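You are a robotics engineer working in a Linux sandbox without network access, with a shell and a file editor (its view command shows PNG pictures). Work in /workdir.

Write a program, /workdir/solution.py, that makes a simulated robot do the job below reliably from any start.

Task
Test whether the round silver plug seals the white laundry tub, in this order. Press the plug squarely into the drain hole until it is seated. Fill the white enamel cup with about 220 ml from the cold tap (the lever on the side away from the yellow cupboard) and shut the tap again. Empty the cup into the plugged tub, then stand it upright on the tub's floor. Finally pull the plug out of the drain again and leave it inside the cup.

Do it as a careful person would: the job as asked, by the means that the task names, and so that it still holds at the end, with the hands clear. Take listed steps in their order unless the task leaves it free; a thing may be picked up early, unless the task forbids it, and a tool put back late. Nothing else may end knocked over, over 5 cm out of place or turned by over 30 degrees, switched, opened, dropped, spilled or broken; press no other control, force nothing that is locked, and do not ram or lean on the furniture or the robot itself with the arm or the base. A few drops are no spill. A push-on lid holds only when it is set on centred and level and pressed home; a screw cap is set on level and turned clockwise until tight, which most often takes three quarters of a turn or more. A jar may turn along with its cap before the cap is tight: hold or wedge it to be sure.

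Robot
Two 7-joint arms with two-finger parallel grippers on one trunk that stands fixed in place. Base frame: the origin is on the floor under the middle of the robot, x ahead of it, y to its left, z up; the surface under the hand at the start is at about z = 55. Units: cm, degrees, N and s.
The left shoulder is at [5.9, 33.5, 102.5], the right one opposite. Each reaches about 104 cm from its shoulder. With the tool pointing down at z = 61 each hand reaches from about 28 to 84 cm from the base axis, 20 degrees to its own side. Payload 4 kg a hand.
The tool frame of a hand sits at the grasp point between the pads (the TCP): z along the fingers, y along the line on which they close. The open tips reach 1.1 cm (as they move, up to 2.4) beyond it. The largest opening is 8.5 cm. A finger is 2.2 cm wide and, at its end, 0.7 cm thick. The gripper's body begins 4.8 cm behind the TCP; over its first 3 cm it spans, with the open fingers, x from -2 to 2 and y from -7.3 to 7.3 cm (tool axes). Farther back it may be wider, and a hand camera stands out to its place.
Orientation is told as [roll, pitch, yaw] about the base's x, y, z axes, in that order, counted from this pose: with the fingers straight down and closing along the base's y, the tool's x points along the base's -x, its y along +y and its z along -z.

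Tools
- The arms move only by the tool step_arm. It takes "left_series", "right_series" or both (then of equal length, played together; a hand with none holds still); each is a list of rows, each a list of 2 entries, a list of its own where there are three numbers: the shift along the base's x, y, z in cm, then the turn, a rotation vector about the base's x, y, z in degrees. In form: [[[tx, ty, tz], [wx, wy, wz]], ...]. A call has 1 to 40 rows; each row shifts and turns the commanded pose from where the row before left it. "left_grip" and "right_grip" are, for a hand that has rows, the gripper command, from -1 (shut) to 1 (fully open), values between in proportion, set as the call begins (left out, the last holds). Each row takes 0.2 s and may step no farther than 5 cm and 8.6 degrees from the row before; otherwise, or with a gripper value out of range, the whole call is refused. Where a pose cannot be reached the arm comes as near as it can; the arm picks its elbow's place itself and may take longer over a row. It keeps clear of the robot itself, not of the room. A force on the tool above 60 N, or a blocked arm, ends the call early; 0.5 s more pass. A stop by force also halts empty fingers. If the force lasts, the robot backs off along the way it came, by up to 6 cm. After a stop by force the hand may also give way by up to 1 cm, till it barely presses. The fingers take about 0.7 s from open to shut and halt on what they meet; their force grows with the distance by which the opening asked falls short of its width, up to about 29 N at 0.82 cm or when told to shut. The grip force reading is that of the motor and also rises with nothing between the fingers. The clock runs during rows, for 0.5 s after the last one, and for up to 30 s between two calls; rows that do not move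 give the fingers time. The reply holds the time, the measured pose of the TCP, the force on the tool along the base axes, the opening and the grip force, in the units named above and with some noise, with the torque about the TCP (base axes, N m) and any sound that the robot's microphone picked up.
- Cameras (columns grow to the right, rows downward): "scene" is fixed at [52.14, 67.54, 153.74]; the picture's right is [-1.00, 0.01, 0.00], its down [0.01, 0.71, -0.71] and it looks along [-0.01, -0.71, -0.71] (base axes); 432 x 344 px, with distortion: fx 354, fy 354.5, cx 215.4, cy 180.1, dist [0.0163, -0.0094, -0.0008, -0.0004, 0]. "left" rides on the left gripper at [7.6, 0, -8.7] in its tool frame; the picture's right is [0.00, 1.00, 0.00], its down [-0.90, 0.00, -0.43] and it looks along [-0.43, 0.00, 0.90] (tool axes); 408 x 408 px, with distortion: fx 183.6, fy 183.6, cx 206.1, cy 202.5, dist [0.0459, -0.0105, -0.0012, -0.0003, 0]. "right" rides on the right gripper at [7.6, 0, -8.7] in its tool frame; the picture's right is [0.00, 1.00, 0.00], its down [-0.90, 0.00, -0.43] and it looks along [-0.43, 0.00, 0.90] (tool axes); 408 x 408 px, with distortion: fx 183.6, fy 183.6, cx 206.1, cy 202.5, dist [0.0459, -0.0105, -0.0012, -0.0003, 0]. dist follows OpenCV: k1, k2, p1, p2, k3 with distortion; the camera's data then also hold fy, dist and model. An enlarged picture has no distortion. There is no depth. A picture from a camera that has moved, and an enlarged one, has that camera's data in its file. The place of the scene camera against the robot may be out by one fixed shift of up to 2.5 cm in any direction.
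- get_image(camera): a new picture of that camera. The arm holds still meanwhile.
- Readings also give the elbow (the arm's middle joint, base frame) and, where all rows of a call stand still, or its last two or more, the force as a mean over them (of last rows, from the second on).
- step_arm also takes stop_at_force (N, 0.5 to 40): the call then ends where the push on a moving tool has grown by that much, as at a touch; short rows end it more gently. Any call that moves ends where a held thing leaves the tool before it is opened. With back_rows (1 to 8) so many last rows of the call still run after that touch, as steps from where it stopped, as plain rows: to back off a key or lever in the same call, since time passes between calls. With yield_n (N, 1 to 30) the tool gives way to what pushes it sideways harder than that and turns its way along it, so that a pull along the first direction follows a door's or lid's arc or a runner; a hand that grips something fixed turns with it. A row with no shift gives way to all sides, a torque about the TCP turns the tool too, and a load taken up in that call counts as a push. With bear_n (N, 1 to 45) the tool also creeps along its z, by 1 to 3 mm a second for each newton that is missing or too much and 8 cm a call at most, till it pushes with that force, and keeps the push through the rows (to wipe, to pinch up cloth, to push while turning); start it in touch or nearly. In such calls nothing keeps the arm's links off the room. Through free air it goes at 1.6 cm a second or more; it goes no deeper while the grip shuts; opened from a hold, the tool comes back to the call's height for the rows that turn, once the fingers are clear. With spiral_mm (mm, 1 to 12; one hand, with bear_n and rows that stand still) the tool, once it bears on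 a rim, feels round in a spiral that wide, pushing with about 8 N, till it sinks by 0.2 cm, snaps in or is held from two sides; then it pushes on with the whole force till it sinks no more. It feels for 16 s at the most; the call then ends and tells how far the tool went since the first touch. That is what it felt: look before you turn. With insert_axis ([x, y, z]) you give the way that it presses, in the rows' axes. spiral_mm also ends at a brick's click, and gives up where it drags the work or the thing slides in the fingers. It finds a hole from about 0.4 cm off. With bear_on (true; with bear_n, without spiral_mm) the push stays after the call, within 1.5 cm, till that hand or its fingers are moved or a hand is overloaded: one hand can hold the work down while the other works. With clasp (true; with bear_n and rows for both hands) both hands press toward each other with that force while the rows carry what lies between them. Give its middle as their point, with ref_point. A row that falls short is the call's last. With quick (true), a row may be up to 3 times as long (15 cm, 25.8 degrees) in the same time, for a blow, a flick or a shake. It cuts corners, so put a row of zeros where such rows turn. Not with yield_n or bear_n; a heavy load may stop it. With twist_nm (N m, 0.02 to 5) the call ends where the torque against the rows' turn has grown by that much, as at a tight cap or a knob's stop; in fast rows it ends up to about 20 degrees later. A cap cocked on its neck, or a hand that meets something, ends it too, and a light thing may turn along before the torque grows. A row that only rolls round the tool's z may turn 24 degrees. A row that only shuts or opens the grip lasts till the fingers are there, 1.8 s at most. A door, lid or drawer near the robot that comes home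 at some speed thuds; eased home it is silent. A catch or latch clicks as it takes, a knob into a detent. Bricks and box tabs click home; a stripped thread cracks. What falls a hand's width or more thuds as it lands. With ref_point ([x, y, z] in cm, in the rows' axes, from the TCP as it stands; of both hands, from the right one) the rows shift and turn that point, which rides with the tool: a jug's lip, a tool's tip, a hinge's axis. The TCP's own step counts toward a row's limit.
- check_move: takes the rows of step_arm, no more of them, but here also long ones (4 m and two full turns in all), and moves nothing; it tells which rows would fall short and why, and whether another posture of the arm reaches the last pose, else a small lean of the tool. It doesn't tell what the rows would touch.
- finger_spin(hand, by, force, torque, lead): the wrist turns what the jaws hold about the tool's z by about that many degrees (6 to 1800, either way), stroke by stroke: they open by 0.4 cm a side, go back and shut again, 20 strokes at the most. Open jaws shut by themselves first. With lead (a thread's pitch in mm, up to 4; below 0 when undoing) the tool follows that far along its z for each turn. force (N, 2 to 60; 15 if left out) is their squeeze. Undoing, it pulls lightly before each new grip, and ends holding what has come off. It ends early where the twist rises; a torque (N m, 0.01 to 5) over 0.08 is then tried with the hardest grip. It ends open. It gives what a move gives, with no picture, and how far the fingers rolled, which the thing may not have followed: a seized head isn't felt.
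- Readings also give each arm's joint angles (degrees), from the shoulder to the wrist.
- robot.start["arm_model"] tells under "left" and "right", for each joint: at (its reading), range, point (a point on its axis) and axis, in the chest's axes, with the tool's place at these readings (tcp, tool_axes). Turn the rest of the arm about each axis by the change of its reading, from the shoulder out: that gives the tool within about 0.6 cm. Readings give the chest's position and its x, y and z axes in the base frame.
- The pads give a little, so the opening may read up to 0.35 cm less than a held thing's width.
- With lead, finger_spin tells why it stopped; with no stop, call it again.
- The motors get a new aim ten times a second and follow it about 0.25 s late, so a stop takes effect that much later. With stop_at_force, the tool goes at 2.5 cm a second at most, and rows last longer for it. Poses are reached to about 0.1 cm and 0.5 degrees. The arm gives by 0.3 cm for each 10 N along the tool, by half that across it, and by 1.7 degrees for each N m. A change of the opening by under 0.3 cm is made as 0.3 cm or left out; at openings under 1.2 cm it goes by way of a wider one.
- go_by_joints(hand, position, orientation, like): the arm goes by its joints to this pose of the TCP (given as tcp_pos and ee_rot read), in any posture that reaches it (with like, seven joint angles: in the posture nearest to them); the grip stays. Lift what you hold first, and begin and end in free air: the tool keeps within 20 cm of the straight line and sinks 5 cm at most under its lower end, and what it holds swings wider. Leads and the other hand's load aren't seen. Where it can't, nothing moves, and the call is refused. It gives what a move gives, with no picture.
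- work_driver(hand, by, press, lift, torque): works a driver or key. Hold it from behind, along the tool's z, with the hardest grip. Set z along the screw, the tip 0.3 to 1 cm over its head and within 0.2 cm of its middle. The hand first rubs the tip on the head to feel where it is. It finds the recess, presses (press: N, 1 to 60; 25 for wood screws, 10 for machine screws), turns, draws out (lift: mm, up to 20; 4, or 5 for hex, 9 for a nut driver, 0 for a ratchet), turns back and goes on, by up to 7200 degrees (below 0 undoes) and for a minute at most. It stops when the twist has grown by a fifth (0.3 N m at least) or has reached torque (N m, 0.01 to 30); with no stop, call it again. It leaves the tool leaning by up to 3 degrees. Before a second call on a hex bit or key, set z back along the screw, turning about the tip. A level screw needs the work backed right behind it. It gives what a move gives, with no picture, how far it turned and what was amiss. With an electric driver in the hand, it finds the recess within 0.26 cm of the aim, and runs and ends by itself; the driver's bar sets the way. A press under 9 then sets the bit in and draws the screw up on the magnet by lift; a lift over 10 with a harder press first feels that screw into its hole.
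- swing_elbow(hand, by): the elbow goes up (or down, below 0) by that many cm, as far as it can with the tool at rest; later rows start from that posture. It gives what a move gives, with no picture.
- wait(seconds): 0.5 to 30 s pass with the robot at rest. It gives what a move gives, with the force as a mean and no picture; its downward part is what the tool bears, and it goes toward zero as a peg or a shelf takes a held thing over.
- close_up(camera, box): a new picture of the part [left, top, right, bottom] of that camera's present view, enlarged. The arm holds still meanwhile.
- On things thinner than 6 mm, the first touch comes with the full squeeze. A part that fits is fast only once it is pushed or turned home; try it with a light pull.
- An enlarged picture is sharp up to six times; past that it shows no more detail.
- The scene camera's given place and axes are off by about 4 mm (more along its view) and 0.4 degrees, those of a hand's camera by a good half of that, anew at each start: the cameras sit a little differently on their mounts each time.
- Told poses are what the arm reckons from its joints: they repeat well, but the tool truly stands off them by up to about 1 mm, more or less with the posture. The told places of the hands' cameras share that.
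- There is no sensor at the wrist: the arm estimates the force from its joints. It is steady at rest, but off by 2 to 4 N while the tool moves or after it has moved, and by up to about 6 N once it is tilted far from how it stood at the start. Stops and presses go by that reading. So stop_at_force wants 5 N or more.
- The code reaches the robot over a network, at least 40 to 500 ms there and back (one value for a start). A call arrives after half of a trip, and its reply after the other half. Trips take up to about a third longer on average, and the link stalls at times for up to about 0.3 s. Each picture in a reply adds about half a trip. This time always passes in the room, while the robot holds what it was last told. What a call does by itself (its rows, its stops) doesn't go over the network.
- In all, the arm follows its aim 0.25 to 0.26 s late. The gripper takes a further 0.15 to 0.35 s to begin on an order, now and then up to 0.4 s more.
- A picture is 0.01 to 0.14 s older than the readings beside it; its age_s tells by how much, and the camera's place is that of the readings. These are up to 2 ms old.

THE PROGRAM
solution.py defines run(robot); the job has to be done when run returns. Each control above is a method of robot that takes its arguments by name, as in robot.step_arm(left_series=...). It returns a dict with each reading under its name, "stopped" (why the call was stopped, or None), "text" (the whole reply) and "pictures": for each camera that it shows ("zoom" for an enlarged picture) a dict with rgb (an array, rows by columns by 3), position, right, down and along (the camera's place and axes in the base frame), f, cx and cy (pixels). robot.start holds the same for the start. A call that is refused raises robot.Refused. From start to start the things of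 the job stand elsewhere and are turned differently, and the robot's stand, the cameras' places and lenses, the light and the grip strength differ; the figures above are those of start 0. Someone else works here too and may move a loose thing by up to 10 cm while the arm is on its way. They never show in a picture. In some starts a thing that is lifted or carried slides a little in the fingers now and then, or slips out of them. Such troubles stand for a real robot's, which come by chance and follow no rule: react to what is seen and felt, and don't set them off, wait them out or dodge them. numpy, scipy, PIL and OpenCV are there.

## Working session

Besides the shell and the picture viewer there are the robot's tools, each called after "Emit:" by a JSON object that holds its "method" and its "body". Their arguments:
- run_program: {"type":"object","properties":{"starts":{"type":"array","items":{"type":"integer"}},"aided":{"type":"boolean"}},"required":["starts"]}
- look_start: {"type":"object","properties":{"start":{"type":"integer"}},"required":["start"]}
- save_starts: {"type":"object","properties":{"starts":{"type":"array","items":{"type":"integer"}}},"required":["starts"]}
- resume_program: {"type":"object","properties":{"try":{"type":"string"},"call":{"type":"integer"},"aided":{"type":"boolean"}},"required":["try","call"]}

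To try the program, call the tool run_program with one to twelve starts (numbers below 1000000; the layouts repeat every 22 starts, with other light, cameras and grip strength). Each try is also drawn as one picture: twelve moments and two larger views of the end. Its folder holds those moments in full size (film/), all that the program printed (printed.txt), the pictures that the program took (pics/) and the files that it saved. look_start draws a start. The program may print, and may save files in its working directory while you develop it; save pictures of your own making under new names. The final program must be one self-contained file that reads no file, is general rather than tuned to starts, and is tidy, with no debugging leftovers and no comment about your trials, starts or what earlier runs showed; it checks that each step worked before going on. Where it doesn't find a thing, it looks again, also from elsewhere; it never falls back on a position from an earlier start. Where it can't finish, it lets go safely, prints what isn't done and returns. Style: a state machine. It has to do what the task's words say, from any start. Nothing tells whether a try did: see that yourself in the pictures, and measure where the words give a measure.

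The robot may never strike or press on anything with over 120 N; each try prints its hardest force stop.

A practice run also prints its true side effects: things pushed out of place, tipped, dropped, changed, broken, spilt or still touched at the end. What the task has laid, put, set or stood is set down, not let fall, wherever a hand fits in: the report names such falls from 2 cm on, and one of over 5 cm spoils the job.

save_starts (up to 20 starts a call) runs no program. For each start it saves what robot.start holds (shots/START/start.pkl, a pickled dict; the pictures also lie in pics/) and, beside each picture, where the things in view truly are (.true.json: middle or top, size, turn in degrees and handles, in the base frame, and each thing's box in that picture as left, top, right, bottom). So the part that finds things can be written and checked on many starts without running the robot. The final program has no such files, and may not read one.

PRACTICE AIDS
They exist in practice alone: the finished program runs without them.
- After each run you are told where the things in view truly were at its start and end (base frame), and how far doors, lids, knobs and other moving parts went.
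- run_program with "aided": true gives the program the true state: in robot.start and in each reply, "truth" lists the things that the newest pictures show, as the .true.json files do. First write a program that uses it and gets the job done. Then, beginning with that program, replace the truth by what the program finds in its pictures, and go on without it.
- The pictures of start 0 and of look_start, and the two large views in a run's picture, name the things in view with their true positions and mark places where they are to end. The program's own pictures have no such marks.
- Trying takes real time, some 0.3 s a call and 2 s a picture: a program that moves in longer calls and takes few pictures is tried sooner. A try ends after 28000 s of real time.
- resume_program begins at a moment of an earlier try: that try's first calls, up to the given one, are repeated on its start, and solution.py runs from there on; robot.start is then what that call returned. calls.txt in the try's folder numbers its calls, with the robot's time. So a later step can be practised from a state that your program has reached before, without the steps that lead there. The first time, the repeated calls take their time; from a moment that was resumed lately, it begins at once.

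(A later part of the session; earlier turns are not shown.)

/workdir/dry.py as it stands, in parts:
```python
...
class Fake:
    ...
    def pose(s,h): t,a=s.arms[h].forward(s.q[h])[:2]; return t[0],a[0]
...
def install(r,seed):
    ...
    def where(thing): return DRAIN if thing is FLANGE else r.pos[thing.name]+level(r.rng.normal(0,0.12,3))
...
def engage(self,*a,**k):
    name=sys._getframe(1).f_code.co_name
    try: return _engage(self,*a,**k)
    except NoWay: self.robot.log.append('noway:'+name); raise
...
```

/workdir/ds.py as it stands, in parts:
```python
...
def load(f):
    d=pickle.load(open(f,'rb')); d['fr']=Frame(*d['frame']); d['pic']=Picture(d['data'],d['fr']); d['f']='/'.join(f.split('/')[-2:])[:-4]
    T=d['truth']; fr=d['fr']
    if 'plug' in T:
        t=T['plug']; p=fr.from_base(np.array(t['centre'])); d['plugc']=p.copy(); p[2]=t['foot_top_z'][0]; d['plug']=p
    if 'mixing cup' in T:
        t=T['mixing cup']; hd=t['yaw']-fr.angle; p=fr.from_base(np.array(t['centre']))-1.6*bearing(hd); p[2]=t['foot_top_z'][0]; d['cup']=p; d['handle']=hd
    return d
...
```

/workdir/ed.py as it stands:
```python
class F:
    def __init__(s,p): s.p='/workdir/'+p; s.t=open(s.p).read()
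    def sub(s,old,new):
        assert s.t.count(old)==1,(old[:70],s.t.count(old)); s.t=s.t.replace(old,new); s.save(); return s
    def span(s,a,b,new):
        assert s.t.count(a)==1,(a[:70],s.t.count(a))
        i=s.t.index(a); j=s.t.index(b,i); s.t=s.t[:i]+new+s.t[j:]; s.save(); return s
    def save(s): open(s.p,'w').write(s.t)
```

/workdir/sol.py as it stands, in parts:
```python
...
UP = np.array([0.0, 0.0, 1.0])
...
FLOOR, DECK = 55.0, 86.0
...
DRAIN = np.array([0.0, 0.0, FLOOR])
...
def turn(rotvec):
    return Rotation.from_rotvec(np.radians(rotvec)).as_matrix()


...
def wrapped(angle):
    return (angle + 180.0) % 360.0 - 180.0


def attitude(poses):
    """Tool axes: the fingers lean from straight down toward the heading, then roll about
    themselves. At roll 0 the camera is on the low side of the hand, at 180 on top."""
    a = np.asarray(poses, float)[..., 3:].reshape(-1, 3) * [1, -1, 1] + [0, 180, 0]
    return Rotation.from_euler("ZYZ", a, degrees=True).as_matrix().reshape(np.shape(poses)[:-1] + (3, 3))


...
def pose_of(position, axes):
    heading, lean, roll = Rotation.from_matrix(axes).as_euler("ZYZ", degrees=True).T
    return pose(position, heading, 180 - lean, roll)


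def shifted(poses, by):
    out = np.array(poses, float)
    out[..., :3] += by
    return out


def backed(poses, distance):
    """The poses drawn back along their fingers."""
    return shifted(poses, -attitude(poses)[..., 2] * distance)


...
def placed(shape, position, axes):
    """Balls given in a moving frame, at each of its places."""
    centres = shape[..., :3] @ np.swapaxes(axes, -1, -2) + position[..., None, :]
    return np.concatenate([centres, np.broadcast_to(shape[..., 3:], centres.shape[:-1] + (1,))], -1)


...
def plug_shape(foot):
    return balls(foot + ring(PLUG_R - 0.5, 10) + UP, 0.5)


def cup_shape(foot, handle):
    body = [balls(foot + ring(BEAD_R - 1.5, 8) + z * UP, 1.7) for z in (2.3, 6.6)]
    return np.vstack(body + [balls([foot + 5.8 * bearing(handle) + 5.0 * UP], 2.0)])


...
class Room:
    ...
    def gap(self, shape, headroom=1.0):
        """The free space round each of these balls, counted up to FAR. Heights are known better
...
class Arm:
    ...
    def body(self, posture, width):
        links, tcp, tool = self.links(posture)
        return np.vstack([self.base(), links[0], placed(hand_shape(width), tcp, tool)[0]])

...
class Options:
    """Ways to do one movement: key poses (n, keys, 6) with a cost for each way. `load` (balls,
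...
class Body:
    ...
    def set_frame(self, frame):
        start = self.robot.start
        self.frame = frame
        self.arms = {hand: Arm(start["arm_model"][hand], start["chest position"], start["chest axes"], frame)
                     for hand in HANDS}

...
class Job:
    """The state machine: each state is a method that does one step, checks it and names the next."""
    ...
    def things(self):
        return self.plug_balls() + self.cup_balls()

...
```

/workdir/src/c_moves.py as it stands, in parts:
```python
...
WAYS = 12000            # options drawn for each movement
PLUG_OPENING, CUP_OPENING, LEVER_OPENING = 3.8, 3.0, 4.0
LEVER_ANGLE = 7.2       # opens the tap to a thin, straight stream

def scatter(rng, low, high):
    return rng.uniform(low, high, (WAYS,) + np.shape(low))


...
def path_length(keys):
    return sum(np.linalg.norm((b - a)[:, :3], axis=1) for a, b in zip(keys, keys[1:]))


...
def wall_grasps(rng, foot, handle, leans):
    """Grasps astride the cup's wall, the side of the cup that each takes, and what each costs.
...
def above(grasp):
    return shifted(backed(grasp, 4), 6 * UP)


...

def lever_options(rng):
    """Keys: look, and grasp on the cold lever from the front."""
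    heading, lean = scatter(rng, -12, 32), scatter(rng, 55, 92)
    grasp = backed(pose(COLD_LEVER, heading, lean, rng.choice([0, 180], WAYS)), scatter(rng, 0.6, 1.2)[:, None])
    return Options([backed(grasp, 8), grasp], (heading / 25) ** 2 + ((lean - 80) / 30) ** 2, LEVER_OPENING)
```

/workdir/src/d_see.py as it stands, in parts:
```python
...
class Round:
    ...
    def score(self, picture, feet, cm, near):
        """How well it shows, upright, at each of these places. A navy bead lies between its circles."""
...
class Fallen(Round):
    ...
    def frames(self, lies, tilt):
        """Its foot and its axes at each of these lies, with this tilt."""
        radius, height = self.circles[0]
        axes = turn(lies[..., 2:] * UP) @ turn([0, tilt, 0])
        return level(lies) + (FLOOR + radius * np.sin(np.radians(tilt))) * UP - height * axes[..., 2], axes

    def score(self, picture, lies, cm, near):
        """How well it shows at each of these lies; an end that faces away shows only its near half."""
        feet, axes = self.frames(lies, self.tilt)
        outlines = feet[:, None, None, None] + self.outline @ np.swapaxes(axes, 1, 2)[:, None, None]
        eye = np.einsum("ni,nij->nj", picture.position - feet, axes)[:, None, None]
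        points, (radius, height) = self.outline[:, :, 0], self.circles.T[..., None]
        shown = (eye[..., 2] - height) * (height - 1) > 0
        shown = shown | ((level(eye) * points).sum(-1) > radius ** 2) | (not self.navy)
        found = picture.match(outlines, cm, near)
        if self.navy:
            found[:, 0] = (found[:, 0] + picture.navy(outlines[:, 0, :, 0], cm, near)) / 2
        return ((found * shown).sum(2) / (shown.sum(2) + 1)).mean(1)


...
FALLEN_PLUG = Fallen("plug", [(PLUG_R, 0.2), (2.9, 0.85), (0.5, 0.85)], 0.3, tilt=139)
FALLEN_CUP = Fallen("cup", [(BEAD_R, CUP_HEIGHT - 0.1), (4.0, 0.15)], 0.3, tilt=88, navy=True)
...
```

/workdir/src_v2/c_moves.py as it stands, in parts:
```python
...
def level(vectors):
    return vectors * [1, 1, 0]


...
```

Emit:
{"method": "run_program", "body": {"starts": [136,137,138,139,140,141,142,143,144,145,146,147]}}

```text
start 136: the program ran to its end; ended at 411 s after 184 calls; force stops 0; side effects: none; picture: runs/031_start136/film.png
truly, at the start (base frame, cm): plug middle [70.7, 23.3, 87.3], turned 75.0 degrees; laundry tub plug hole top [64.6, -6.2, 55.0], turned -45.0 degrees; mixing cup middle [74.1, -14.2, 59.0], turned -84.0 degrees; laundry tub middle [66.8, -3.9, 43.0], turned -45.0 degrees; laundry tub inside top [62.4, -8.3, 55.0], turned -45.0 degrees; tap spout middle [78.3, 7.6, 113.0], turned to 0.0 degrees (shut 0.0, open 60.0)
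truly, at the end (base frame, cm): plug middle [61.7, -21.3, 56.7], turned 68.0 degrees; laundry tub plug hole top [64.6, -6.2, 55.0], turned -45.0 degrees; mixing cup middle [62.5, -22.7, 59.0], turned -61.0 degrees; laundry tub middle [66.8, -3.9, 43.0], turned -45.0 degrees; laundry tub inside top [62.4, -8.3, 55.0], turned -45.0 degrees
truly, parts that move: tap spout turns from 0 (shut) to 60 (open) degrees: 0 at the start, 0 to 0 on the way, -0 at the end; cold tap turns from 0 (shut) to 85 (open) degrees: -0 at the start, -0 to 8.9 on the way, 0.1 at the end; hot tap turns from 0 (shut) to 85 (open) degrees: 0 at the start, 0 to 0 on the way, 0 at the end
The cup holds about 213 ml.
Done: the plug lies in the cup, which stands upright in the tub.

start 137: the program ran to its end; ended at 437 s after 163 calls; force stops 0; side effects: none; picture: runs/031_start137/film.png
truly, at the start (base frame, cm): plug middle [80.4, 16.3, 87.3], turned 75.0 degrees; laundry tub plug hole top [51.3, 0.0, 55.0], turned -90.0 degrees; mixing cup middle [33.4, -17.9, 59.0], turned 81.0 degrees; laundry tub middle [54.4, 0.0, 43.0], turned -90.0 degrees; laundry tub inside top [48.3, 0.0, 55.0], turned -90.0 degrees; tap spout middle [70.7, 0.0, 113.0], turned to 0.0 degrees (shut 0.0, open 60.0)
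truly, at the end (base frame, cm): plug middle [37.9, 6.8, 56.7], turned 68.0 degrees; laundry tub plug hole top [51.3, 0.0, 55.0], turned -90.0 degrees; mixing cup middle [36.3, 6.9, 59.0], turned 179.0 degrees; laundry tub middle [54.4, 0.0, 43.0], turned -90.0 degrees; laundry tub inside top [48.3, 0.0, 55.0], turned -90.0 degrees
truly, parts that move: tap spout turns from 0 (shut) to 60 (open) degrees: 0 at the start, 0 to 0 on the way, 0 at the end; hot tap turns from 0 (shut) to 85 (open) degrees: 0 at the start, 0 to 0 on the way, 0 at the end; cold tap turns from 0 (shut) to 85 (open) degrees: -0 at the start, -0 to 8.6 on the way, 0 at the end
The cup holds about 225 ml.
Done: the plug lies in the cup, which stands upright in the tub.

start 138: the program ran to its end; ended at 400 s after 173 calls; force stops 0; side effects: none; picture: runs/031_start138/film.png
truly, at the start (base frame, cm): plug middle [78.0, 19.0, 87.3], turned 169.0 degrees; laundry tub plug hole top [64.6, -6.2, 55.0], turned -45.0 degrees; mixing cup middle [49.5, -14.1, 59.0], turned 145.0 degrees; laundry tub middle [66.8, -3.9, 43.0], turned -45.0 degrees; laundry tub inside top [62.4, -8.3, 55.0], turned -45.0 degrees
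truly, at the end (base frame, cm): plug middle [56.5, 2.7, 56.7], turned 168.0 degrees; laundry tub plug hole top [64.6, -6.2, 55.0], turned -45.0 degrees; mixing cup middle [55.3, 3.9, 59.0], turned 137.0 degrees; laundry tub middle [66.8, -3.9, 43.0], turned -45.0 degrees; laundry tub inside top [62.4, -8.3, 55.0], turned -45.0 degrees
truly, parts that move: tap spout turns from 0 (shut) to 60 (open) degrees: 0 at the start, 0 to 0 on the way, 0 at the end; hot tap turns from 0 (shut) to 85 (open) degrees: 0 at the start, 0 to 0 on the way, 0 at the end; cold tap turns from 0 (shut) to 85 (open) degrees: -0 at the start, -0 to 7.3 on the way, 0 at the end
The cup holds about 218 ml.
Done: the plug lies in the cup, which stands upright in the tub.

start 139: the program ran to its end; ended at 393 s after 164 calls; force stops 0; side effects: none; picture: runs/031_start139/film.png
truly, at the start (base frame, cm): plug middle [80.5, 26.3, 87.3], turned 21.0 degrees; laundry tub plug hole top [68.1, -2.6, 55.0], turned -45.0 degrees; mixing cup middle [71.1, -23.9, 59.0], turned -162.0 degrees; laundry tub middle [70.3, -0.4, 43.0], turned -45.0 degrees; laundry tub inside top [66.0, -4.7, 55.0], turned -45.0 degrees
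truly, at the end (base frame, cm): plug middle [67.7, -14.9, 56.7], turned -10.0 degrees; laundry tub plug hole top [68.1, -2.6, 55.0], turned -45.0 degrees; mixing cup middle [67.0, -16.4, 59.0], turned -116.0 degrees; laundry tub middle [70.3, -0.4, 43.0], turned -45.0 degrees; laundry tub inside top [66.0, -4.7, 55.0], turned -45.0 degrees
truly, parts that move: tap spout turns from 0 (shut) to 60 (open) degrees: 0 at the start, 0 to 0 on the way, 0 at the end; cold tap turns from 0 (shut) to 85 (open) degrees: -0 at the start, -0 to 8.1 on the way, 0 at the end; hot tap turns from 0 (shut) to 85 (open) degrees: 0 at the start, 0 to 0 on the way, 0 at the end
The cup holds about 221 ml.
Done: the plug lies in the cup, which stands upright in the tub.

start 140: the program ran to its end; ended at 440 s after 183 calls; force stops 0; side effects: none; picture: runs/031_start140/film.png
truly, at the start (base frame, cm): plug middle [73.5, 22.8, 87.3], turned -32.0 degrees; laundry tub plug hole top [64.6, -6.2, 55.0], turned -45.0 degrees; mixing cup middle [64.6, -16.8, 59.0], turned 39.0 degrees; laundry tub middle [66.8, -3.9, 43.0], turned -45.0 degrees; laundry tub inside top [62.4, -8.3, 55.0], turned -45.0 degrees
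truly, at the end (base frame, cm): plug middle [50.3, 0.6, 56.7], turned -104.0 degrees; laundry tub plug hole top [64.6, -6.2, 55.0], turned -45.0 degrees; mixing cup middle [50.6, 1.9, 59.0], turned 75.0 degrees; laundry tub middle [66.8, -3.9, 43.0], turned -45.0 degrees; laundry tub inside top [62.4, -8.3, 55.0], turned -45.0 degrees
truly, parts that move: tap spout turns from 0 (shut) to 60 (open) degrees: 0 at the start, 0 to 0 on the way, 0 at the end; cold tap turns from 0 (shut) to 85 (open) degrees: -0 at the start, -0 to 8.1 on the way, 0.1 at the end; hot tap turns from 0 (shut) to 85 (open) degrees: 0 at the start, 0 to 0 on the way, 0 at the end
Setback in place_plug: the left hand did not get through: stopped in row 9 (left hand): the held thing left the tool; the commanded pose is now the measured one.
The cup holds about 221 ml.
Done: the plug lies in the cup, which stands upright in the tub.

start 141: the program ran to its end; ended at 435 s after 190 calls; force stops 0; side effects: none; picture: runs/031_start141/film.png
truly, at the start (base frame, cm): plug middle [72.4, 20.1, 87.3], turned 125.0 degrees; laundry tub plug hole top [64.6, -6.2, 55.0], turned -45.0 degrees; mixing cup middle [73.3, -5.0, 59.0], turned -93.0 degrees; laundry tub middle [66.8, -3.9, 43.0], turned -45.0 degrees; laundry tub inside top [62.4, -8.3, 55.0], turned -45.0 degrees; tap spout middle [78.3, 7.6, 113.0], turned to 0.0 degrees (shut 0.0, open 60.0)
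truly, at the end (base frame, cm): plug middle [58.0, -20.6, 56.7], turned 103.0 degrees; laundry tub plug hole top [64.6, -6.2, 55.0], turned -45.0 degrees; mixing cup middle [57.1, -21.7, 59.0], turned -130.0 degrees; laundry tub middle [66.8, -3.9, 43.0], turned -45.0 degrees; laundry tub inside top [62.4, -8.3, 55.0], turned -45.0 degrees
truly, parts that move: tap spout turns from 0 (shut) to 60 (open) degrees: 0 at the start, 0 to 0 on the way, 0 at the end; hot tap turns from 0 (shut) to 85 (open) degrees: 0 at the start, 0 to 0 on the way, 0 at the end; cold tap turns from 0 (shut) to 85 (open) degrees: -0 at the start, -0 to 9.5 on the way, 0.1 at the end
The cup holds about 216 ml.
Done: the plug lies in the cup, which stands upright in the tub.

start 142: the program ran to its end; ended at 469 s after 205 calls; force stops 0; side effects: none; picture: runs/031_start142/film.png
truly, at the start (base frame, cm): plug middle [78.0, 21.0, 87.3], turned -47.0 degrees; laundry tub plug hole top [71.6, -6.2, 55.0], turned -45.0 degrees; mixing cup middle [66.3, -28.2, 59.0], turned 74.0 degrees; laundry tub middle [73.9, -3.9, 43.0], turned -45.0 degrees; laundry tub inside top [69.5, -8.3, 55.0], turned -45.0 degrees
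truly, at the end (base frame, cm): plug middle [62.0, 0.1, 56.7], turned -34.0 degrees; laundry tub plug hole top [71.6, -6.2, 55.0], turned -45.0 degrees; mixing cup middle [60.8, -0.9, 59.0], turned -135.0 degrees; laundry tub middle [73.9, -3.9, 43.0], turned -45.0 degrees; laundry tub inside top [69.5, -8.3, 55.0], turned -45.0 degrees
truly, parts that move: tap spout turns from 0 (shut) to 60 (open) degrees: 0 at the start, 0 to 0 on the way, 0 at the end; hot tap turns from 0 (shut) to 85 (open) degrees: 0 at the start, 0 to 0 on the way, 0 at the end; cold tap turns from 0 (shut) to 85 (open) degrees: -0 at the start, -0 to 7.5 on the way, 0 at the end
Setback in press_plug: the knob of the plug was not felt at its height.
The cup holds about 218 ml.
Done: the plug lies in the cup, which stands upright in the tub.

start 143: the program ran to its end; ended at 440 s after 187 calls; force stops 0; side effects: none; picture: runs/031_start143/film.png
truly, at the start (base frame, cm): plug middle [65.9, 27.6, 87.3], turned 175.0 degrees; laundry tub plug hole top [64.6, -6.2, 55.0], turned -45.0 degrees; mixing cup middle [53.4, -21.5, 59.0], turned -47.0 degrees; laundry tub middle [66.8, -3.9, 43.0], turned -45.0 degrees; laundry tub inside top [62.4, -8.3, 55.0], turned -45.0 degrees; tap spout middle [78.3, 7.6, 113.0], turned to 0.0 degrees (shut 0.0, open 60.0); hot tap middle [79.3, 17.6, 93.1], turned to 0.0 degrees (shut 0.0, open 85.0)
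truly, at the end (base frame, cm): plug middle [56.2, 4.6, 56.7], turned -164.0 degrees; laundry tub plug hole top [64.6, -6.2, 55.0], turned -45.0 degrees; mixing cup middle [57.6, 5.4, 59.0], turned 32.0 degrees; laundry tub middle [66.8, -3.9, 43.0], turned -45.0 degrees; laundry tub inside top [62.4, -8.3, 55.0], turned -45.0 degrees
truly, parts that move: tap spout turns from 0 (shut) to 60 (open) degrees: 0 at the start, 0 to 0 on the way, 0 at the end; hot tap turns from 0 (shut) to 85 (open) degrees: 0 at the start, 0 to 0 on the way, 0 at the end; cold tap turns from 0 (shut) to 85 (open) degrees: -0 at the start, -0 to 7.1 on the way, 0 at the end
The cup holds about 223 ml.
Done: the plug lies in the cup, which stands upright in the tub.

start 144: the program ran to its end; ended at 429 s after 184 calls; force stops 0; side effects: none; picture: runs/031_start144/film.png
truly, at the start (base frame, cm): plug middle [77.4, 21.8, 87.3], turned 128.0 degrees; laundry tub plug hole top [64.6, -6.2, 55.0], turned -45.0 degrees; mixing cup middle [51.9, -19.2, 59.0], turned 22.0 degrees; laundry tub middle [66.8, -3.9, 43.0], turned -45.0 degrees; laundry tub inside top [62.4, -8.3, 55.0], turned -45.0 degrees
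truly, at the end (base frame, cm): plug middle [55.9, 2.8, 56.7], turned 127.0 degrees; laundry tub plug hole top [64.6, -6.2, 55.0], turned -45.0 degrees; mixing cup middle [55.0, 4.0, 59.0], turned 127.0 degrees; laundry tub middle [66.8, -3.9, 43.0], turned -45.0 degrees; laundry tub inside top [62.4, -8.3, 55.0], turned -45.0 degrees
truly, parts that move: hot tap turns from 0 (shut) to 85 (open) degrees: 0 at the start, 0 to 0 on the way, 0 at the end; tap spout turns from 0 (shut) to 60 (open) degrees: 0 at the start, 0 to 0 on the way, -0 at the end; cold tap turns from 0 (shut) to 85 (open) degrees: -0 at the start, -0 to 8.7 on the way, 0.1 at the end
The cup holds about 216 ml.
Done: the plug lies in the cup, which stands upright in the tub.

start 145: the program ran to its end; ended at 449 s after 175 calls; force stops 0; side effects: none; picture: runs/031_start145/film.png
truly, at the start (base frame, cm): plug middle [87.1, 6.9, 87.3], turned 130.0 degrees; laundry tub plug hole top [61.3, 0.0, 55.0], turned -90.0 degrees; mixing cup middle [63.2, -10.0, 59.0], turned -77.0 degrees; laundry tub middle [64.4, 0.0, 43.0], turned -90.0 degrees; laundry tub inside top [58.3, 0.0, 55.0], turned -90.0 degrees
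truly, at the end (base frame, cm): plug middle [61.8, 12.5, 56.7], turned 111.0 degrees; laundry tub plug hole top [61.3, 0.0, 55.0], turned -90.0 degrees; mixing cup middle [63.1, 12.3, 59.0], turned -9.0 degrees; laundry tub middle [64.4, 0.0, 43.0], turned -90.0 degrees; laundry tub inside top [58.3, 0.0, 55.0], turned -90.0 degrees
truly, parts that move: tap spout turns from 0 (shut) to 60 (open) degrees: 0 at the start, 0 to 0 on the way, 0 at the end; cold tap turns from 0 (shut) to 85 (open) degrees: -0 at the start, -0 to 8.7 on the way, 0 at the end; hot tap turns from 0 (shut) to 85 (open) degrees: 0 at the start, 0 to 0 on the way, 0 at the end
The cup holds about 221 ml.
Done: the plug lies in the cup, which stands upright in the tub.

start 146: the program ran to its end; ended at 406 s after 162 calls; force stops 0; side effects: none; picture: runs/031_start146/film.png
truly, at the start (base frame, cm): plug middle [69.5, 30.5, 87.3], turned -50.0 degrees; laundry tub plug hole top [64.6, -6.2, 55.0], turned -45.0 degrees; mixing cup middle [57.7, -13.3, 59.0], turned -47.0 degrees; laundry tub middle [66.8, -3.9, 43.0], turned -45.0 degrees; laundry tub inside top [62.4, -8.3, 55.0], turned -45.0 degrees; tap spout middle [78.3, 7.6, 113.0], turned to 0.0 degrees (shut 0.0, open 60.0)
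truly, at the end (base frame, cm): plug middle [57.8, -17.3, 56.7], turned -75.0 degrees; laundry tub plug hole top [64.6, -6.2, 55.0], turned -45.0 degrees; mixing cup middle [58.9, -18.5, 59.0], turned -51.0 degrees; laundry tub middle [66.8, -3.9, 43.0], turned -45.0 degrees; laundry tub inside top [62.4, -8.3, 55.0], turned -45.0 degrees
truly, parts that move: tap spout turns from 0 (shut) to 60 (open) degrees: 0 at the start, 0 to 0 on the way, 0 at the end; cold tap turns from 0 (shut) to 85 (open) degrees: -0 at the start, -0 to 9.2 on the way, 0.1 at the end; hot tap turns from 0 (shut) to 85 (open) degrees: 0 at the start, 0 to 0 on the way, 0 at the end
The cup holds about 216 ml.
Done: the plug lies in the cup, which stands upright in the tub.

start 147: the program ran to its end; ended at 403 s after 171 calls; force stops 0; side effects: none; picture: runs/031_start147/film.png
truly, at the start (base frame, cm): plug middle [72.5, 23.4, 87.3], turned -53.0 degrees; laundry tub plug hole top [64.6, -6.2, 55.0], turned -45.0 degrees; mixing cup middle [70.6, -26.9, 59.0], turned -62.0 degrees; laundry tub middle [66.8, -3.9, 43.0], turned -45.0 degrees; laundry tub inside top [62.4, -8.3, 55.0], turned -45.0 degrees; tap spout middle [78.3, 7.6, 113.0], turned to 0.0 degrees (shut 0.0, open 60.0)
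truly, at the end (base frame, cm): plug middle [54.2, 0.6, 56.7], turned -44.0 degrees; laundry tub plug hole top [64.6, -6.2, 55.0], turned -45.0 degrees; mixing cup middle [55.6, 1.6, 59.0], turned 32.0 degrees; laundry tub middle [66.8, -3.9, 43.0], turned -45.0 degrees; laundry tub inside top [62.4, -8.3, 55.0], turned -45.0 degrees
truly, parts that move: tap spout turns from 0 (shut) to 60 (open) degrees: 0 at the start, 0 to 0 on the way, 0 at the end; hot tap turns from 0 (shut) to 85 (open) degrees: 0 at the start, 0 to 0 on the way, 0 at the end; cold tap turns from 0 (shut) to 85 (open) degrees: -0 at the start, -0 to 8.8 on the way, 0.1 at the end
The cup holds about 216 ml.
Done: the plug lies in the cup, which stands upright in the tub.
```

View /workdir/runs/031_start142/film.png

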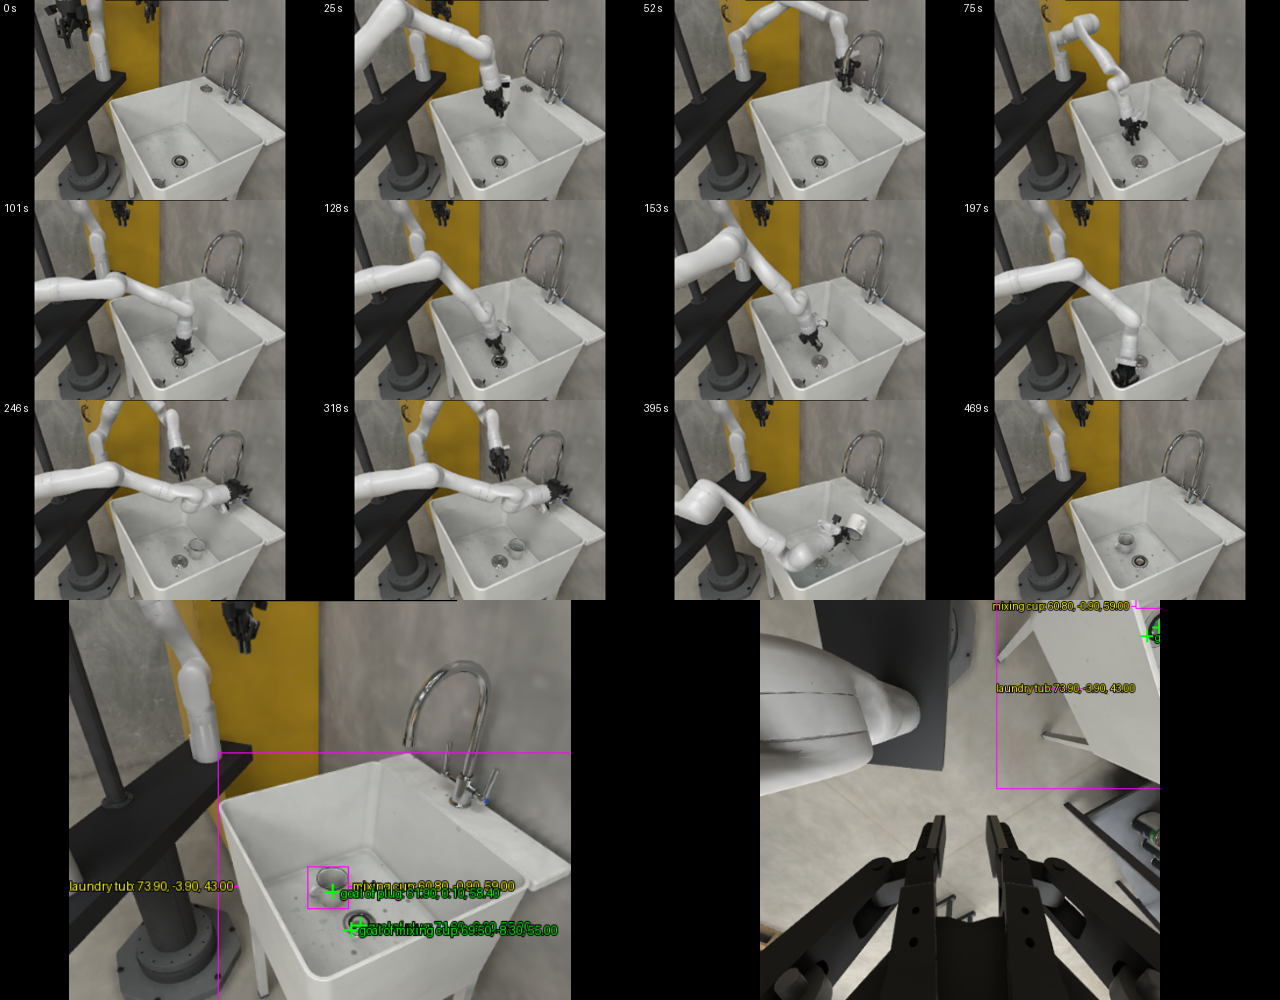

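```bash
cd /workdir && ls runs/031_start142 && sed -n 25,85p runs/031_start142/calls.txt | cut -c1-200
```

```text
calls.txt
film
film.png
pics
printed.txt
solution.py
25 53.6 s step_arm
26 54.8 s step_arm
27 56.6 s step_arm
28 58.6 s step_arm
29 61.4 s step_arm
30 64.0 s step_arm
31 64.1 s close_up
32 65.2 s step_arm
33 69.8 s step_arm
34 71.4 s step_arm
35 72.2 s step_arm
36 75.0 s step_arm
37 75.1 s close_up
38 77.3 s go_by_joints
39 79.0 s go_by_joints
40 81.4 s go_by_joints
41 83.0 s go_by_joints
42 84.6 s go_by_joints
43 86.2 s step_arm
44 88.4 s go_by_joints
45 90.2 s go_by_joints
46 92.1 s go_by_joints
47 94.3 s go_by_joints
48 95.8 s go_by_joints
49 95.9 s close_up
50 101.0 s step_arm
51 103.2 s step_arm
52 107.4 s step_arm
53 109.5 s step_arm
54 112.3 s go_by_joints
55 113.9 s go_by_joints
56 114.0 s close_up
57 114.3 s close_up
58 119.4 s step_arm
59 121.3 s go_by_joints
60 123.2 s go_by_joints
61 123.4 s close_up
62 128.5 s step_arm
63 130.1 s step_arm
64 131.2 s step_arm
65 132.6 s step_arm
66 133.6 s step_arm
67 135.2 s step_arm
68 136.2 s step_arm
69 136.3 s close_up
70 137.4 s step_arm
71 141.7 s step_arm
72 142.9 s step_arm
73 143.9 s step_arm
74 144.9 s step_arm
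75 145.7 s step_arm
76 147.9 s step_arm
77 149.5 s step_arm
78 150.3 s step_arm
79 153.1 s step_arm
80 153.2 s close_up
81 155.7 s step_arm
82 157.6 s go_by_joints
83 159.4 s go_by_joints
84 159.5 s close_up
85 163.8 s step_arm
```

```bash
cd /workdir && python3 - <<'E'
from ed import F
f=F('src/c_moves.py')
f.sub('''def lever_options(rng):''','''def righting_options(rng, thing, lie, tilt, way_in, cost, opening, shape):
    """Keys: look, near, grasp, lifted, turned to the new tilt, set down, near, look.
    The first three, `way_in`, and the thing's shape are given for it upright at the origin."""
    def keys_at(foot, axes):
        return [pose_of(foot + (axes @ key[:, :3, None])[..., 0], axes @ attitude(key)) for key in way_in]

    foot, axes = thing.frames(lie, thing.tilt)
    goal = scatter(rng, [-17, -17, -180], [11, 17, 180])
    before, after = keys_at(foot, axes), keys_at(*thing.frames(goal, tilt))[::-1]
    swing = wrapped(after[0][:, 3] - before[2][:, 3])
    twist = wrapped(after[0][:, 5] - before[2][:, 5] - swing)
    for key in after:
        key[:, 3], key[:, 5] = before[2][:, 3] + swing, before[2][:, 5] + swing + twist
    keys = before + [shifted(before[2], RIGHTING_LIFT * UP), shifted(after[0], RIGHTING_LIFT * UP)] + after
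    cost = cost + (before[2][:, 4] ** 2 + after[0][:, 4] ** 2) / 50 ** 2 + np.abs(twist) / 120 + path_length(keys) / 40
    cost[np.linalg.norm(level(goal), axis=1) < 9] = np.inf
    return Options(keys, cost, opening, placed(shape, foot, axes), 2, 5)


def cup_righting(rng, lie, upright):
    """The lying cup is taken by its wall, well above its handle, which rests on the floor on either side."""
    grasp, side, _ = wall_grasps(rng, np.zeros(3), 0, (35, 58))
    way_in = [above(grasp), shifted(grasp, 4.5 * UP), grasp]
    shape = np.vstack([cup_shape(np.zeros(3), handle) for handle in (-55, 55)])
    cost = np.where(np.abs(side) > 100, 0, np.inf)
    return righting_options(rng, FALLEN_CUP, lie, 0 if upright else FALLEN_CUP.tilt, way_in, cost, CUP_OPENING, shape)


def plug_righting(rng, lie, upright):
    """The overturned plug is taken across its disc and set on its edge, from where it tips on to its face."""
    lean, tilt = scatter(rng, 85, 130 if upright else 170), scatter(rng, 30, 60) if upright else FALLEN_PLUG.tilt
    grasp = backed(pose(0.35 * UP, scatter(rng, -25, 25), lean, rng.choice([0, 180], WAYS)), 0.6)
    way_in = [backed(grasp, 11), backed(grasp, 5), grasp]
    return righting_options(rng, FALLEN_PLUG, lie, tilt, way_in, tilt / 15, 8.5, plug_shape(np.zeros(3)))


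def lever_options(rng):''')
f.sub('''LEVER_ANGLE = 7.2 ''','''RIGHTING_LIFT = 6.0     # room under a fallen thing while it is turned
LEVER_ANGLE = 7.2 ''')
f=F('src/d_see.py')
f.span('''        radius, height = self.circles[0]
        axes = turn(lies''','''    def score(self, picture, lies''','''        radius, height = self.circles[0]
        axes = turn(lies[..., 2:] * UP) @ turn(np.multiply.outer(tilt, [0, 1, 0]))
        return level(lies) + (FLOOR - radius * axes[..., 2:, 0]) * UP - height * axes[..., 2], axes

''')
E
python3 build.py; cat > g1.py <<'E'
"""feasibility of righting"""
import dry,sys,time
from dry import *
name=sys.argv[1]; seed=int(sys.argv[2]); thing=FALLEN_PLUG if name=='plug' else FALLEN_CUP; make=plug_righting if name=='plug' else cup_righting
ok=Counter()
for n in map(int,sys.argv[3:]):
  for rep in range(2):
    r=Fake(n,seed,0); install(r,seed); rng=np.random.default_rng(seed*1000+n*10+rep); job=Job(r); job.body.set_frame(r.frame)
    if name=='plug': job.cup,job.handle=r.pos['cup'],r.hd
    else: job.plug=DRAIN
    room=job.room(job.things())
    while True:
        lie=rng.uniform([-22,-22,-180],[16,22,180]); ft,ax=thing.frames(lie,thing.tilt)
        sh=placed(plug_shape(np.zeros(3)) if name=='plug' else cup_shape(np.zeros(3),55),ft,ax); sh[:,2]+=3*(name=='plug')+0.5
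        if room.gap(sh,headroom=100).min()>0.2: break
    t=time.process_time(); res='none'
    for up in (True,False):
        o=make(job.rng,lie,up)
        try: hand,keys=job.body.engage(o,job.things(),[o.load.copy()]); res='up' if up else 'moved'; break
        except NoWay: keys=None
    ok[res]+=1
    print(n,lie,res,'cpu %.0f'%(time.process_time()-t),*(() if keys is None else (hand,keys[2],keys[5])),flush=True)
print(ok)
E
(python3 g1.py plug 1 0 1 2 3 4 5 6 7 8 9 10 11 > d1.txt 2>&1 & python3 g1.py cup 1 0 1 2 3 4 5 6 7 8 9 10 11 > d2.txt 2>&1; wait); cat d1.txt d2.txt
```

```text
Still running in the background as job /tmp/bash_jobs.1000/a4fd387ae42e (pid 8081).
```

```bash
cd /workdir && cat d1.txt d2.txt; top -bn1 | head -12
```

```text
0 [ -2.2   4.6 -10.5] moved cpu 5 left [-2.1  4.5 57.7 52.5  2.1 65.2] [ 3.5 12.6 57.7 62.6  2.1 65.2]
0 [   1.3  -21.3 -112.4] none cpu 2
1 [-18.4   1.6 150.4] moved cpu 3 right [-18.4   1.6  57.7 159.6  12.6  12.6] [-13.8   5.2  57.7 155.1  12.6  12.6]
1 [ -11.2    2.8 -103.5] moved cpu 4 right [ -11.2    2.6   57.7  116.6    5.5 -143.6] [ -10.7    1.6   57.7  128.7    5.5 -143.6]
2 [  -0.    -9.5 -152.8] up cpu 1 right [ -0.3  -9.7  57.6  27.1  28.1 179.9] [  9.7 -16.6  58.3 -59.7  53.1   0.1]
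2 [ -7.8 -18.4 176.9] moved cpu 2 right [ -7.9 -18.2  57.7 -69.3  19.9 130.1] [  0.4  -9.7  57.7 -76.5  19.9 130.1]
3 [-13.  -20.9 112.6] up cpu 3 left [-13.1 -20.4  57.6 -86.2  36.7 -12.6] [ -10.   -11.4   58.4 -130.    45.  -166. ]
3 [ 4.3 19.8 58.4] moved cpu 3 left [  4.2  19.7  57.6  51.1  28.  -20.6] [  6.3  15.   57.6  43.2  28.  -20.6]
4 [ 9.5 12.4 76.2] moved cpu 4 left [   9.4   12.5   57.7   -9.3   12.7 -100.1] [   6.3    7.9   57.7  -21.1   12.7 -100.1]
4 [ 12.3  -4.3 138.2] up cpu 2 right [ 12.   -4.   57.6 -58.9  34.2 168.5] [  3.3  12.8  58.3  54.2  50.9 370.5]
5 [ -3.   -8.9 178.6] up cpu 3 left [ -3.3  -8.7  57.7 -54.2  22.5 -38.6] [   8.9  -15.3   58.   -50.1   72.6 -162.2]
5 [   7.3  -13.3 -109.9] moved cpu 3 right [  7.2 -13.3  57.7 -64.4   4.2  49.3] [ -8.8   3.5  57.7 -49.1   4.2  49.3]
6 [ 15.4 -18.2 153. ] up cpu 2 right [  14.9  -18.    57.5  -17.3   45.8 -173.7] [  9.3  12.9  58.5  36.3  34.9 -10.4]
6 [  1.4   2.2 -72.9] moved cpu 4 right [ 1.3  2.1 57.7 12.7 12.5 99.9] [-0.7 10.  57.7 10.1 12.5 99.9]
7 [ -13.5   21.  -144.9] moved cpu 3 right [-13.6  20.7  57.7  94.1  23.9  42.5] [-4.6 11.3 57.7 70.1 23.9 42.5]
7 [-12.8  16.4 -96.3] up cpu 2 right [ -12.8   15.9   57.5   93.4   45.8 -173.7] [   9.3   12.9   58.5   36.3   34.9 -370.4]
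8 [12.5 15.6 21.1] moved cpu 4 left [12.4 15.5 57.7 30.8 22.1 19.3] [ 6.2 12.9 57.7 26.5 22.1 19.3]
8 [ -5.1  18.9 -59.2] up cpu 2 right [ -4.9  18.4  57.5 100.9  45.5 -13. ] [   8.    10.3   58.4   55.    40.1 -161.4]
9 [  3.7 -14.5 -60. ] moved cpu 2 right [  3.6 -14.5  57.7 -23.6  15.7  52. ] [  3.7 -15.2  57.7 -13.6  15.7  52. ]
9 [-19.1 -15.2  13.5] up cpu 2 right [ -18.6  -14.9   57.5 -141.6   47.6   16.1] [ -12.6  -12.6   58.2 -105.2   44.   158.9]
10 [ 2.8 -0.1 70.7] moved cpu 5 right [   2.7    0.1   57.7  -46.8   16.5 -131. ] [  -0.    -9.1   57.7  -45.5   16.5 -131. ]
10 [ 11.8 -18.9 113.4] up cpu 1 right [ 11.4 -18.5  57.5 -42.4  48.5  15.6] [  8.1   5.5  58.5 -18.7  37.4 154.1]
11 [-3.5  2.6  7.1] moved cpu 5 left [  -3.3    2.7   57.7 -127.4   10.1   38.6] [ -10.6    5.7   57.7 -118.7   10.1   38.6]
11 [10.7  6.9 -6.6] moved cpu 4 left [ 10.6   7.   57.7 -22.8  18.8 -27.6] [  9.9   5.1  57.7 -15.3  18.8 -27.6]
Counter({'moved': 14, 'up': 9, 'none': 1})
top - 12:00:16 up  7:28,  0 users,  load average: 1.07, 0.95, 0.73
Tasks: 84 total, 2 running, 82 sleep, 0 d-sleep, 0 stopped, 0 zombie
%Cpu(s): 50.0 us,  2.4 sy,  0.0 ni, 45.2 id,  0.0 wa,  0.0 hi,  0.0 si,  2.4 st 
MiB Mem :   3984.7 total,   3488.8 free,    428.5 used,    304.3 buff/cache     
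MiB Swap:      0.0 total,      0.0 free,      0.0 used.   3556.2 avail Mem 

  PID USER      PR  NI    VIRT    RES    SHR S  %CPU  %MEM     TIME+ COMMAND
 8088 agent     20   0  402212  89448  48264 R  98.8   2.2   9:50.38 python3.13
    1 root      10 -10   66640  14348   9996 S   0.0   0.4   1:41.56 process_a+
    2 root      20   0       0      0      0 S   0.0   0.0   0:00.00 kthreadd
    3 root      20   0       0      0      0 S   0.0   0.0   0:00.00 pool_work+
    4 root       0 -20       0      0      0 I   0.0   0.0   0:00.00 kworker/R+
```

```bash
cd /workdir && kill -- -$(cat /tmp/bash_jobs.1000/a4fd387ae42e/pid); python3 - <<'E'
from ed import F
f=F('src/c_moves.py')
f.span('''def righting_options(''','''def lever_options(rng):''','''def righting_options(rng, thing, lie, tilt, way_in, cost, opening, shape):
    """Keys: look, near, grasp, lifted, turned to the new tilt, set down, near, look.
    The first three, `way_in`, and the thing's shape are given for it upright at the origin.
    Where its tilt is kept, it is laid down so that a leaning hand can come at it next time."""
    def keys_at(foot, axes):
        return [pose_of(foot + (axes @ key[:, :3, None])[..., 0], axes @ attitude(key)) for key in way_in]

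    foot, axes = thing.frames(lie, thing.tilt)
    goal = scatter(rng, [-17, -17, 0], [11, 17, 0])
    outward = np.degrees(np.arctan2(goal[:, 1], goal[:, 0] + 6))
    goal[:, 2] = outward + 180 * (tilt == thing.tilt) + scatter(rng, -25, 25)
    before, after = keys_at(foot, axes), keys_at(*thing.frames(goal, tilt))[::-1]
    swing = wrapped(after[0][:, 3] - before[2][:, 3])
    twist = wrapped(after[0][:, 5] - before[2][:, 5] - swing)
    for key in after:
        key[:, 3], key[:, 5] = before[2][:, 3] + swing, before[2][:, 5] + swing + twist
    keys = before + [shifted(before[2], RIGHTING_LIFT * UP), shifted(after[0], RIGHTING_LIFT * UP)] + after
    cost = cost + (before[2][:, 4] ** 2 + after[0][:, 4] ** 2) / 50 ** 2 + (np.abs(twist) + np.abs(outward)) / 120
    cost[(np.linalg.norm(level(goal), axis=1) < 9) | ((tilt == thing.tilt) & (np.abs(outward) > 70))] = np.inf
    return Options(keys, cost, opening, placed(shape, foot, axes), 2, 5)


def cup_righting(rng, lie, upright):
    """The lying cup is taken by its wall, well above its handle, which rests on the floor on either side."""
    grasp, side, _ = wall_grasps(rng, np.zeros(3), 0, (35, 58))
    grasp = rng.choice(grasp[(np.abs(side) > 100) & (np.abs(wrapped(grasp[:, 3])) < 90)], WAYS)
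    way_in = [above(grasp), shifted(grasp, 4.5 * UP), grasp]
    shape = np.vstack([cup_shape(np.zeros(3), handle) for handle in (-55, 55)])
    return righting_options(rng, FALLEN_CUP, lie, 0 if upright else FALLEN_CUP.tilt, way_in, 0, CUP_OPENING, shape)


def plug_righting(rng, lie, upright):
    """The overturned plug is taken across its disc and set on its edge, from where it tips on to its face."""
    lean, tilt = scatter(rng, 85, 130 if upright else 170), scatter(rng, 30, 60) if upright else FALLEN_PLUG.tilt
    grasp = backed(pose(0.35 * UP, rng.normal(0, 22, WAYS), lean, rng.choice([0, 180], WAYS)), 0.6)
    way_in = [backed(grasp, 11), backed(grasp, 5), grasp]
    return righting_options(rng, FALLEN_PLUG, lie, tilt, way_in, tilt / 20, 8.5, plug_shape(np.zeros(3)))


''')
E
python3 build.py; cat > g1.py <<'E'
"""feasibility of righting"""
import dry,sys,time
from dry import *
name=sys.argv[1]; seed=int(sys.argv[2]); thing=FALLEN_PLUG if name=='plug' else FALLEN_CUP; make=plug_righting if name=='plug' else cup_righting
ok=Counter()
for n in map(int,sys.argv[3:]):
  for rep in range(2):
    r=Fake(n,seed,0); install(r,seed); rng=np.random.default_rng(seed*1000+n*10+rep); job=Job(r); job.body.set_frame(r.frame)
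    if name=='plug': job.cup,job.handle=r.pos['cup'],r.hd
    else: job.plug=DRAIN
    room=job.room(job.things())
    while True:
        lie=rng.uniform([-22,-22,-180],[16,22,180]); ft,ax=thing.frames(lie,thing.tilt)
        sh=placed(plug_shape(np.zeros(3)) if name=='plug' else cup_shape(np.zeros(3),180),ft,ax); sh[:,2]+=1+2*(name=='plug')
        if room.gap(sh,headroom=100).min()>0.2: break
    t=time.process_time(); res=[]; lie0=lie
    for turn_ in range(3):
        for up in (True,False):
            o=make(job.rng,lie,up)
            try: hand,keys=job.body.engage(o,job.things(),[o.load.copy()]); break
            except NoWay: keys=None
        if keys is None: res.append('none'); continue
        res.append('up' if up else 'moved')
        if up: break
        a=keys[5,3]-keys[2,3]-(keys[5,5]-keys[2,5]); R=attitude(keys[5])@attitude(keys[2]).T; a=np.degrees(np.arctan2(R[1,0],R[0,0]))
        lie=np.r_[(keys[5,:3]+R@(np.r_[lie[:2],keys[2,2]]-keys[2,:3]))[:2],lie[2]+a]
    ok[' '.join(res)]+=1
    print(n,lie0,*res,'cpu %.0f'%(time.process_time()-t),*(() if keys is None else (hand,keys[2],keys[5])),flush=True)
print(ok)
E
(timeout 550 python3 g1.py plug 1 0 1 2 3 4 5 6 7 8 9 10 11 > d1.txt 2>&1 & timeout 550 python3 g1.py cup 1 0 1 2 3 4 5 6 7 8 9 10 11 > d2.txt 2>&1; wait); cat d1.txt d2.txt
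```

```text
0 [ -2.2   4.6 -10.5] up cpu 4 left [ -1.9   4.4  57.7 143.3  20.2 -19.6] [   9.4   15.3   58.    57.3   67.6 -171.2]
0 [   1.3  -21.3 -112.4] none none none cpu 4
1 [-18.4   1.6 150.4] moved up cpu 6 right [-1.8  8.5 57.6 68.1 36.2  6.5] [   9.5   12.5   58.3   53.3   48.5 -186.4]
1 [ -11.2    2.8 -103.5] up cpu 2 right [-11.3   2.4  57.6  81.8  29.6   3.7] [   8.3   14.1   58.3   53.    53.6 -182.8]
2 [  -0.    -9.5 -152.8] up cpu 2 right [-0.4 -9.7 57.6 19.1 29.1 -5.7] [   8.1  -16.2   58.2  -47.6   54.4 -175.7]
2 [ -7.8 -18.4 176.9] moved up cpu 5 right [ -1.4  -8.7  57.6 -65.   38.7 171.2] [ -3.2 -15.6  58.3 -70.7  45.9   9.7]
3 [-13.  -20.9 112.6] up cpu 4 right [-13.  -20.5  57.6 -94.2  35.3 -17.9] [ -16.6   15.2   58.3 -224.9   52.4 -163.5]
3 [ 4.3 19.8 58.4] moved up cpu 6 left [ -0.8  -8.9  57.6 -62.2  37.4  -3.7] [  -8.9  -15.9   58.4 -104.5   43.1 -175.7]
4 [ 9.5 12.4 76.2] moved up cpu 7 right [   0.1   10.    57.6   62.7   40.8 -166.2] [  8.2  13.6  58.3  45.5  46.  -15.8]
4 [ 12.3  -4.3 138.2] up cpu 3 right [ 12.   -4.   57.6 -56.8  32.8 169.8] [ 10.3  12.6  58.3  56.4  50.3 369.2]
5 [ -3.   -8.9 178.6] up cpu 4 right [ -3.3  -8.7  57.7 -39.7  24.1 -27.6] [   6.8  -15.5   58.1  -55.3   65.3 -164.9]
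5 [   7.3  -13.3 -109.9] up cpu 2 right [  7.  -13.4  57.7  12.8  25.4 -40.7] [  10.6   15.1   58.3   43.3   66.6 -156.3]
6 [ 15.4 -18.2 153. ] up cpu 3 right [ 14.9 -18.   57.5 -17.5  44.2   6.3] [ -3.7  12.4  58.5  80.1  36.4 170.3]
6 [  1.4   2.2 -72.9] moved up cpu 7 right [ -0.5   9.   57.6  43.7  33.5 166.9] [ 7.8 15.6 58.4 50.4 48.1 12.8]
7 [ -13.5   21.  -144.9] moved up cpu 7 right [  1.   -8.6  57.6 -59.2  42.2  -6.6] [ 10.7  -7.3  58.  -39.8  49.4 186.6]
7 [-12.8  16.4 -96.3] up cpu 3 right [-12.8  16.   57.6 100.2  39.8  10.9] [   7.6   10.5   58.4   45.6   43.4 -193.2]
8 [12.5 15.6 21.1] moved up cpu 5 right [  -1.8    8.5   57.6   65.    39.8 -175.7] [   5.5   13.3   58.4   52.4   42.1 -365.3]
8 [ -5.1  18.9 -59.2] up cpu 3 right [ -5.   18.5  57.6  97.1  40.6 -15.6] [   7.7    8.9   58.4   40.9   43.8 -160.7]
9 [  3.7 -14.5 -60. ] none none none cpu 3
9 [-19.1 -15.2  13.5] up cpu 2 right [ -18.7  -15.    57.6 -144.    40.5   14.8] [ -12.3  -16.7   58.2 -124.7   49.5  164.6]
10 [ 2.8 -0.1 70.7] moved up cpu 8 right [  -2.9   -8.2   57.6  -70.7   33.1 -169.8] [  6.   -7.3  58.3 -46.2  49.7  -9.4]
10 [ 11.8 -18.9 113.4] up cpu 2 right [ 11.4 -18.5  57.5 -41.8  47.2  16. ] [  9.1   7.9  58.4   6.5  39.6 155.6]
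11 [-3.5  2.6  7.1] up cpu 3 left [  -3.1    2.6   57.7 -167.    25.6    4.2] [  5.9  -8.3  58.3 -49.   54.8 177.1]
11 [10.7  6.9 -6.6] moved up cpu 6 right [-1.8  8.5 57.6 68.1 36.2  6.5] [   9.5   12.5   58.3   53.3   48.5 -186.4]
Counter({'up': 13, 'moved up': 9, 'none none none': 2})
0 [ -2.2   4.6 -10.5] none none none cpu 3
0 [   1.3  -21.3 -112.4] none none none cpu 3
1 [-18.4   1.6 150.4] none none none cpu 3
1 [ -11.2    2.8 -103.5] none moved moved cpu 5 right [  0.9  10.   61.7  55.8  38.2 141.8] [  9.5   9.7  61.7  30.2  38.2 141.8]
2 [  -0.    -9.5 -152.8] none none none cpu 3
2 [ -7.8 -18.4 176.9] none none none cpu 3
3 [-0.1 21.6 70.1] none none none cpu 3
3 [ 4.3 19.8 58.4] none none none cpu 3
4 [ 9.5 12.4 76.2] none none none cpu 3
4 [-5.2  7.2  0.4] none none none cpu 3
5 [ -3.   -8.9 178.6] none none none cpu 4
5 [   7.3  -13.3 -109.9] none none none cpu 3
6 [  -5.1  -11.7 -145.4] none none none cpu 3
6 [-12.5 -13.9  15.1] moved moved moved cpu 13 right [  4.9 -13.   61.2 -74.8  35.6 157.9] [  4.9 -10.8  61.2 -70.8  35.6 157.9]
7 [  2.3   8.6 -19.6] none none none cpu 3
7 [-12.8  16.4 -96.3] moved moved moved cpu 8 right [ 3.4 13.7 61.4 60.6 34.1 29.4] [ 4.9 11.8 61.4 59.2 34.1 29.4]
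8 [12.5 15.6 21.1] none none none cpu 3
8 [  3.7 -15.  162.2] moved moved moved cpu 12 right [  5.4 -10.1  62.1 -57.7  40.9 132.9] [  3.9 -10.6  62.1 -70.9  40.9 132.9]
9 [  3.7 -14.5 -60. ] none none none cpu 3
9 [-19.2  14.4 142.8] none none none cpu 3
10 [-14.6 -12.2  82.4] moved moved moved cpu 11 right [ -3.7 -14.3  61.3 -78.7  40.1 153.1] [ -0.9 -14.4  61.3 -79.   40.1 153.1]
10 [12.  -1.  19.3] none none none cpu 3
11 [-3.5  2.6  7.1] none none none cpu 3
11 [10.7  6.9 -6.6] none none none cpu 3
Counter({'none none none': 19, 'moved moved moved': 4, 'none moved moved': 1})
```

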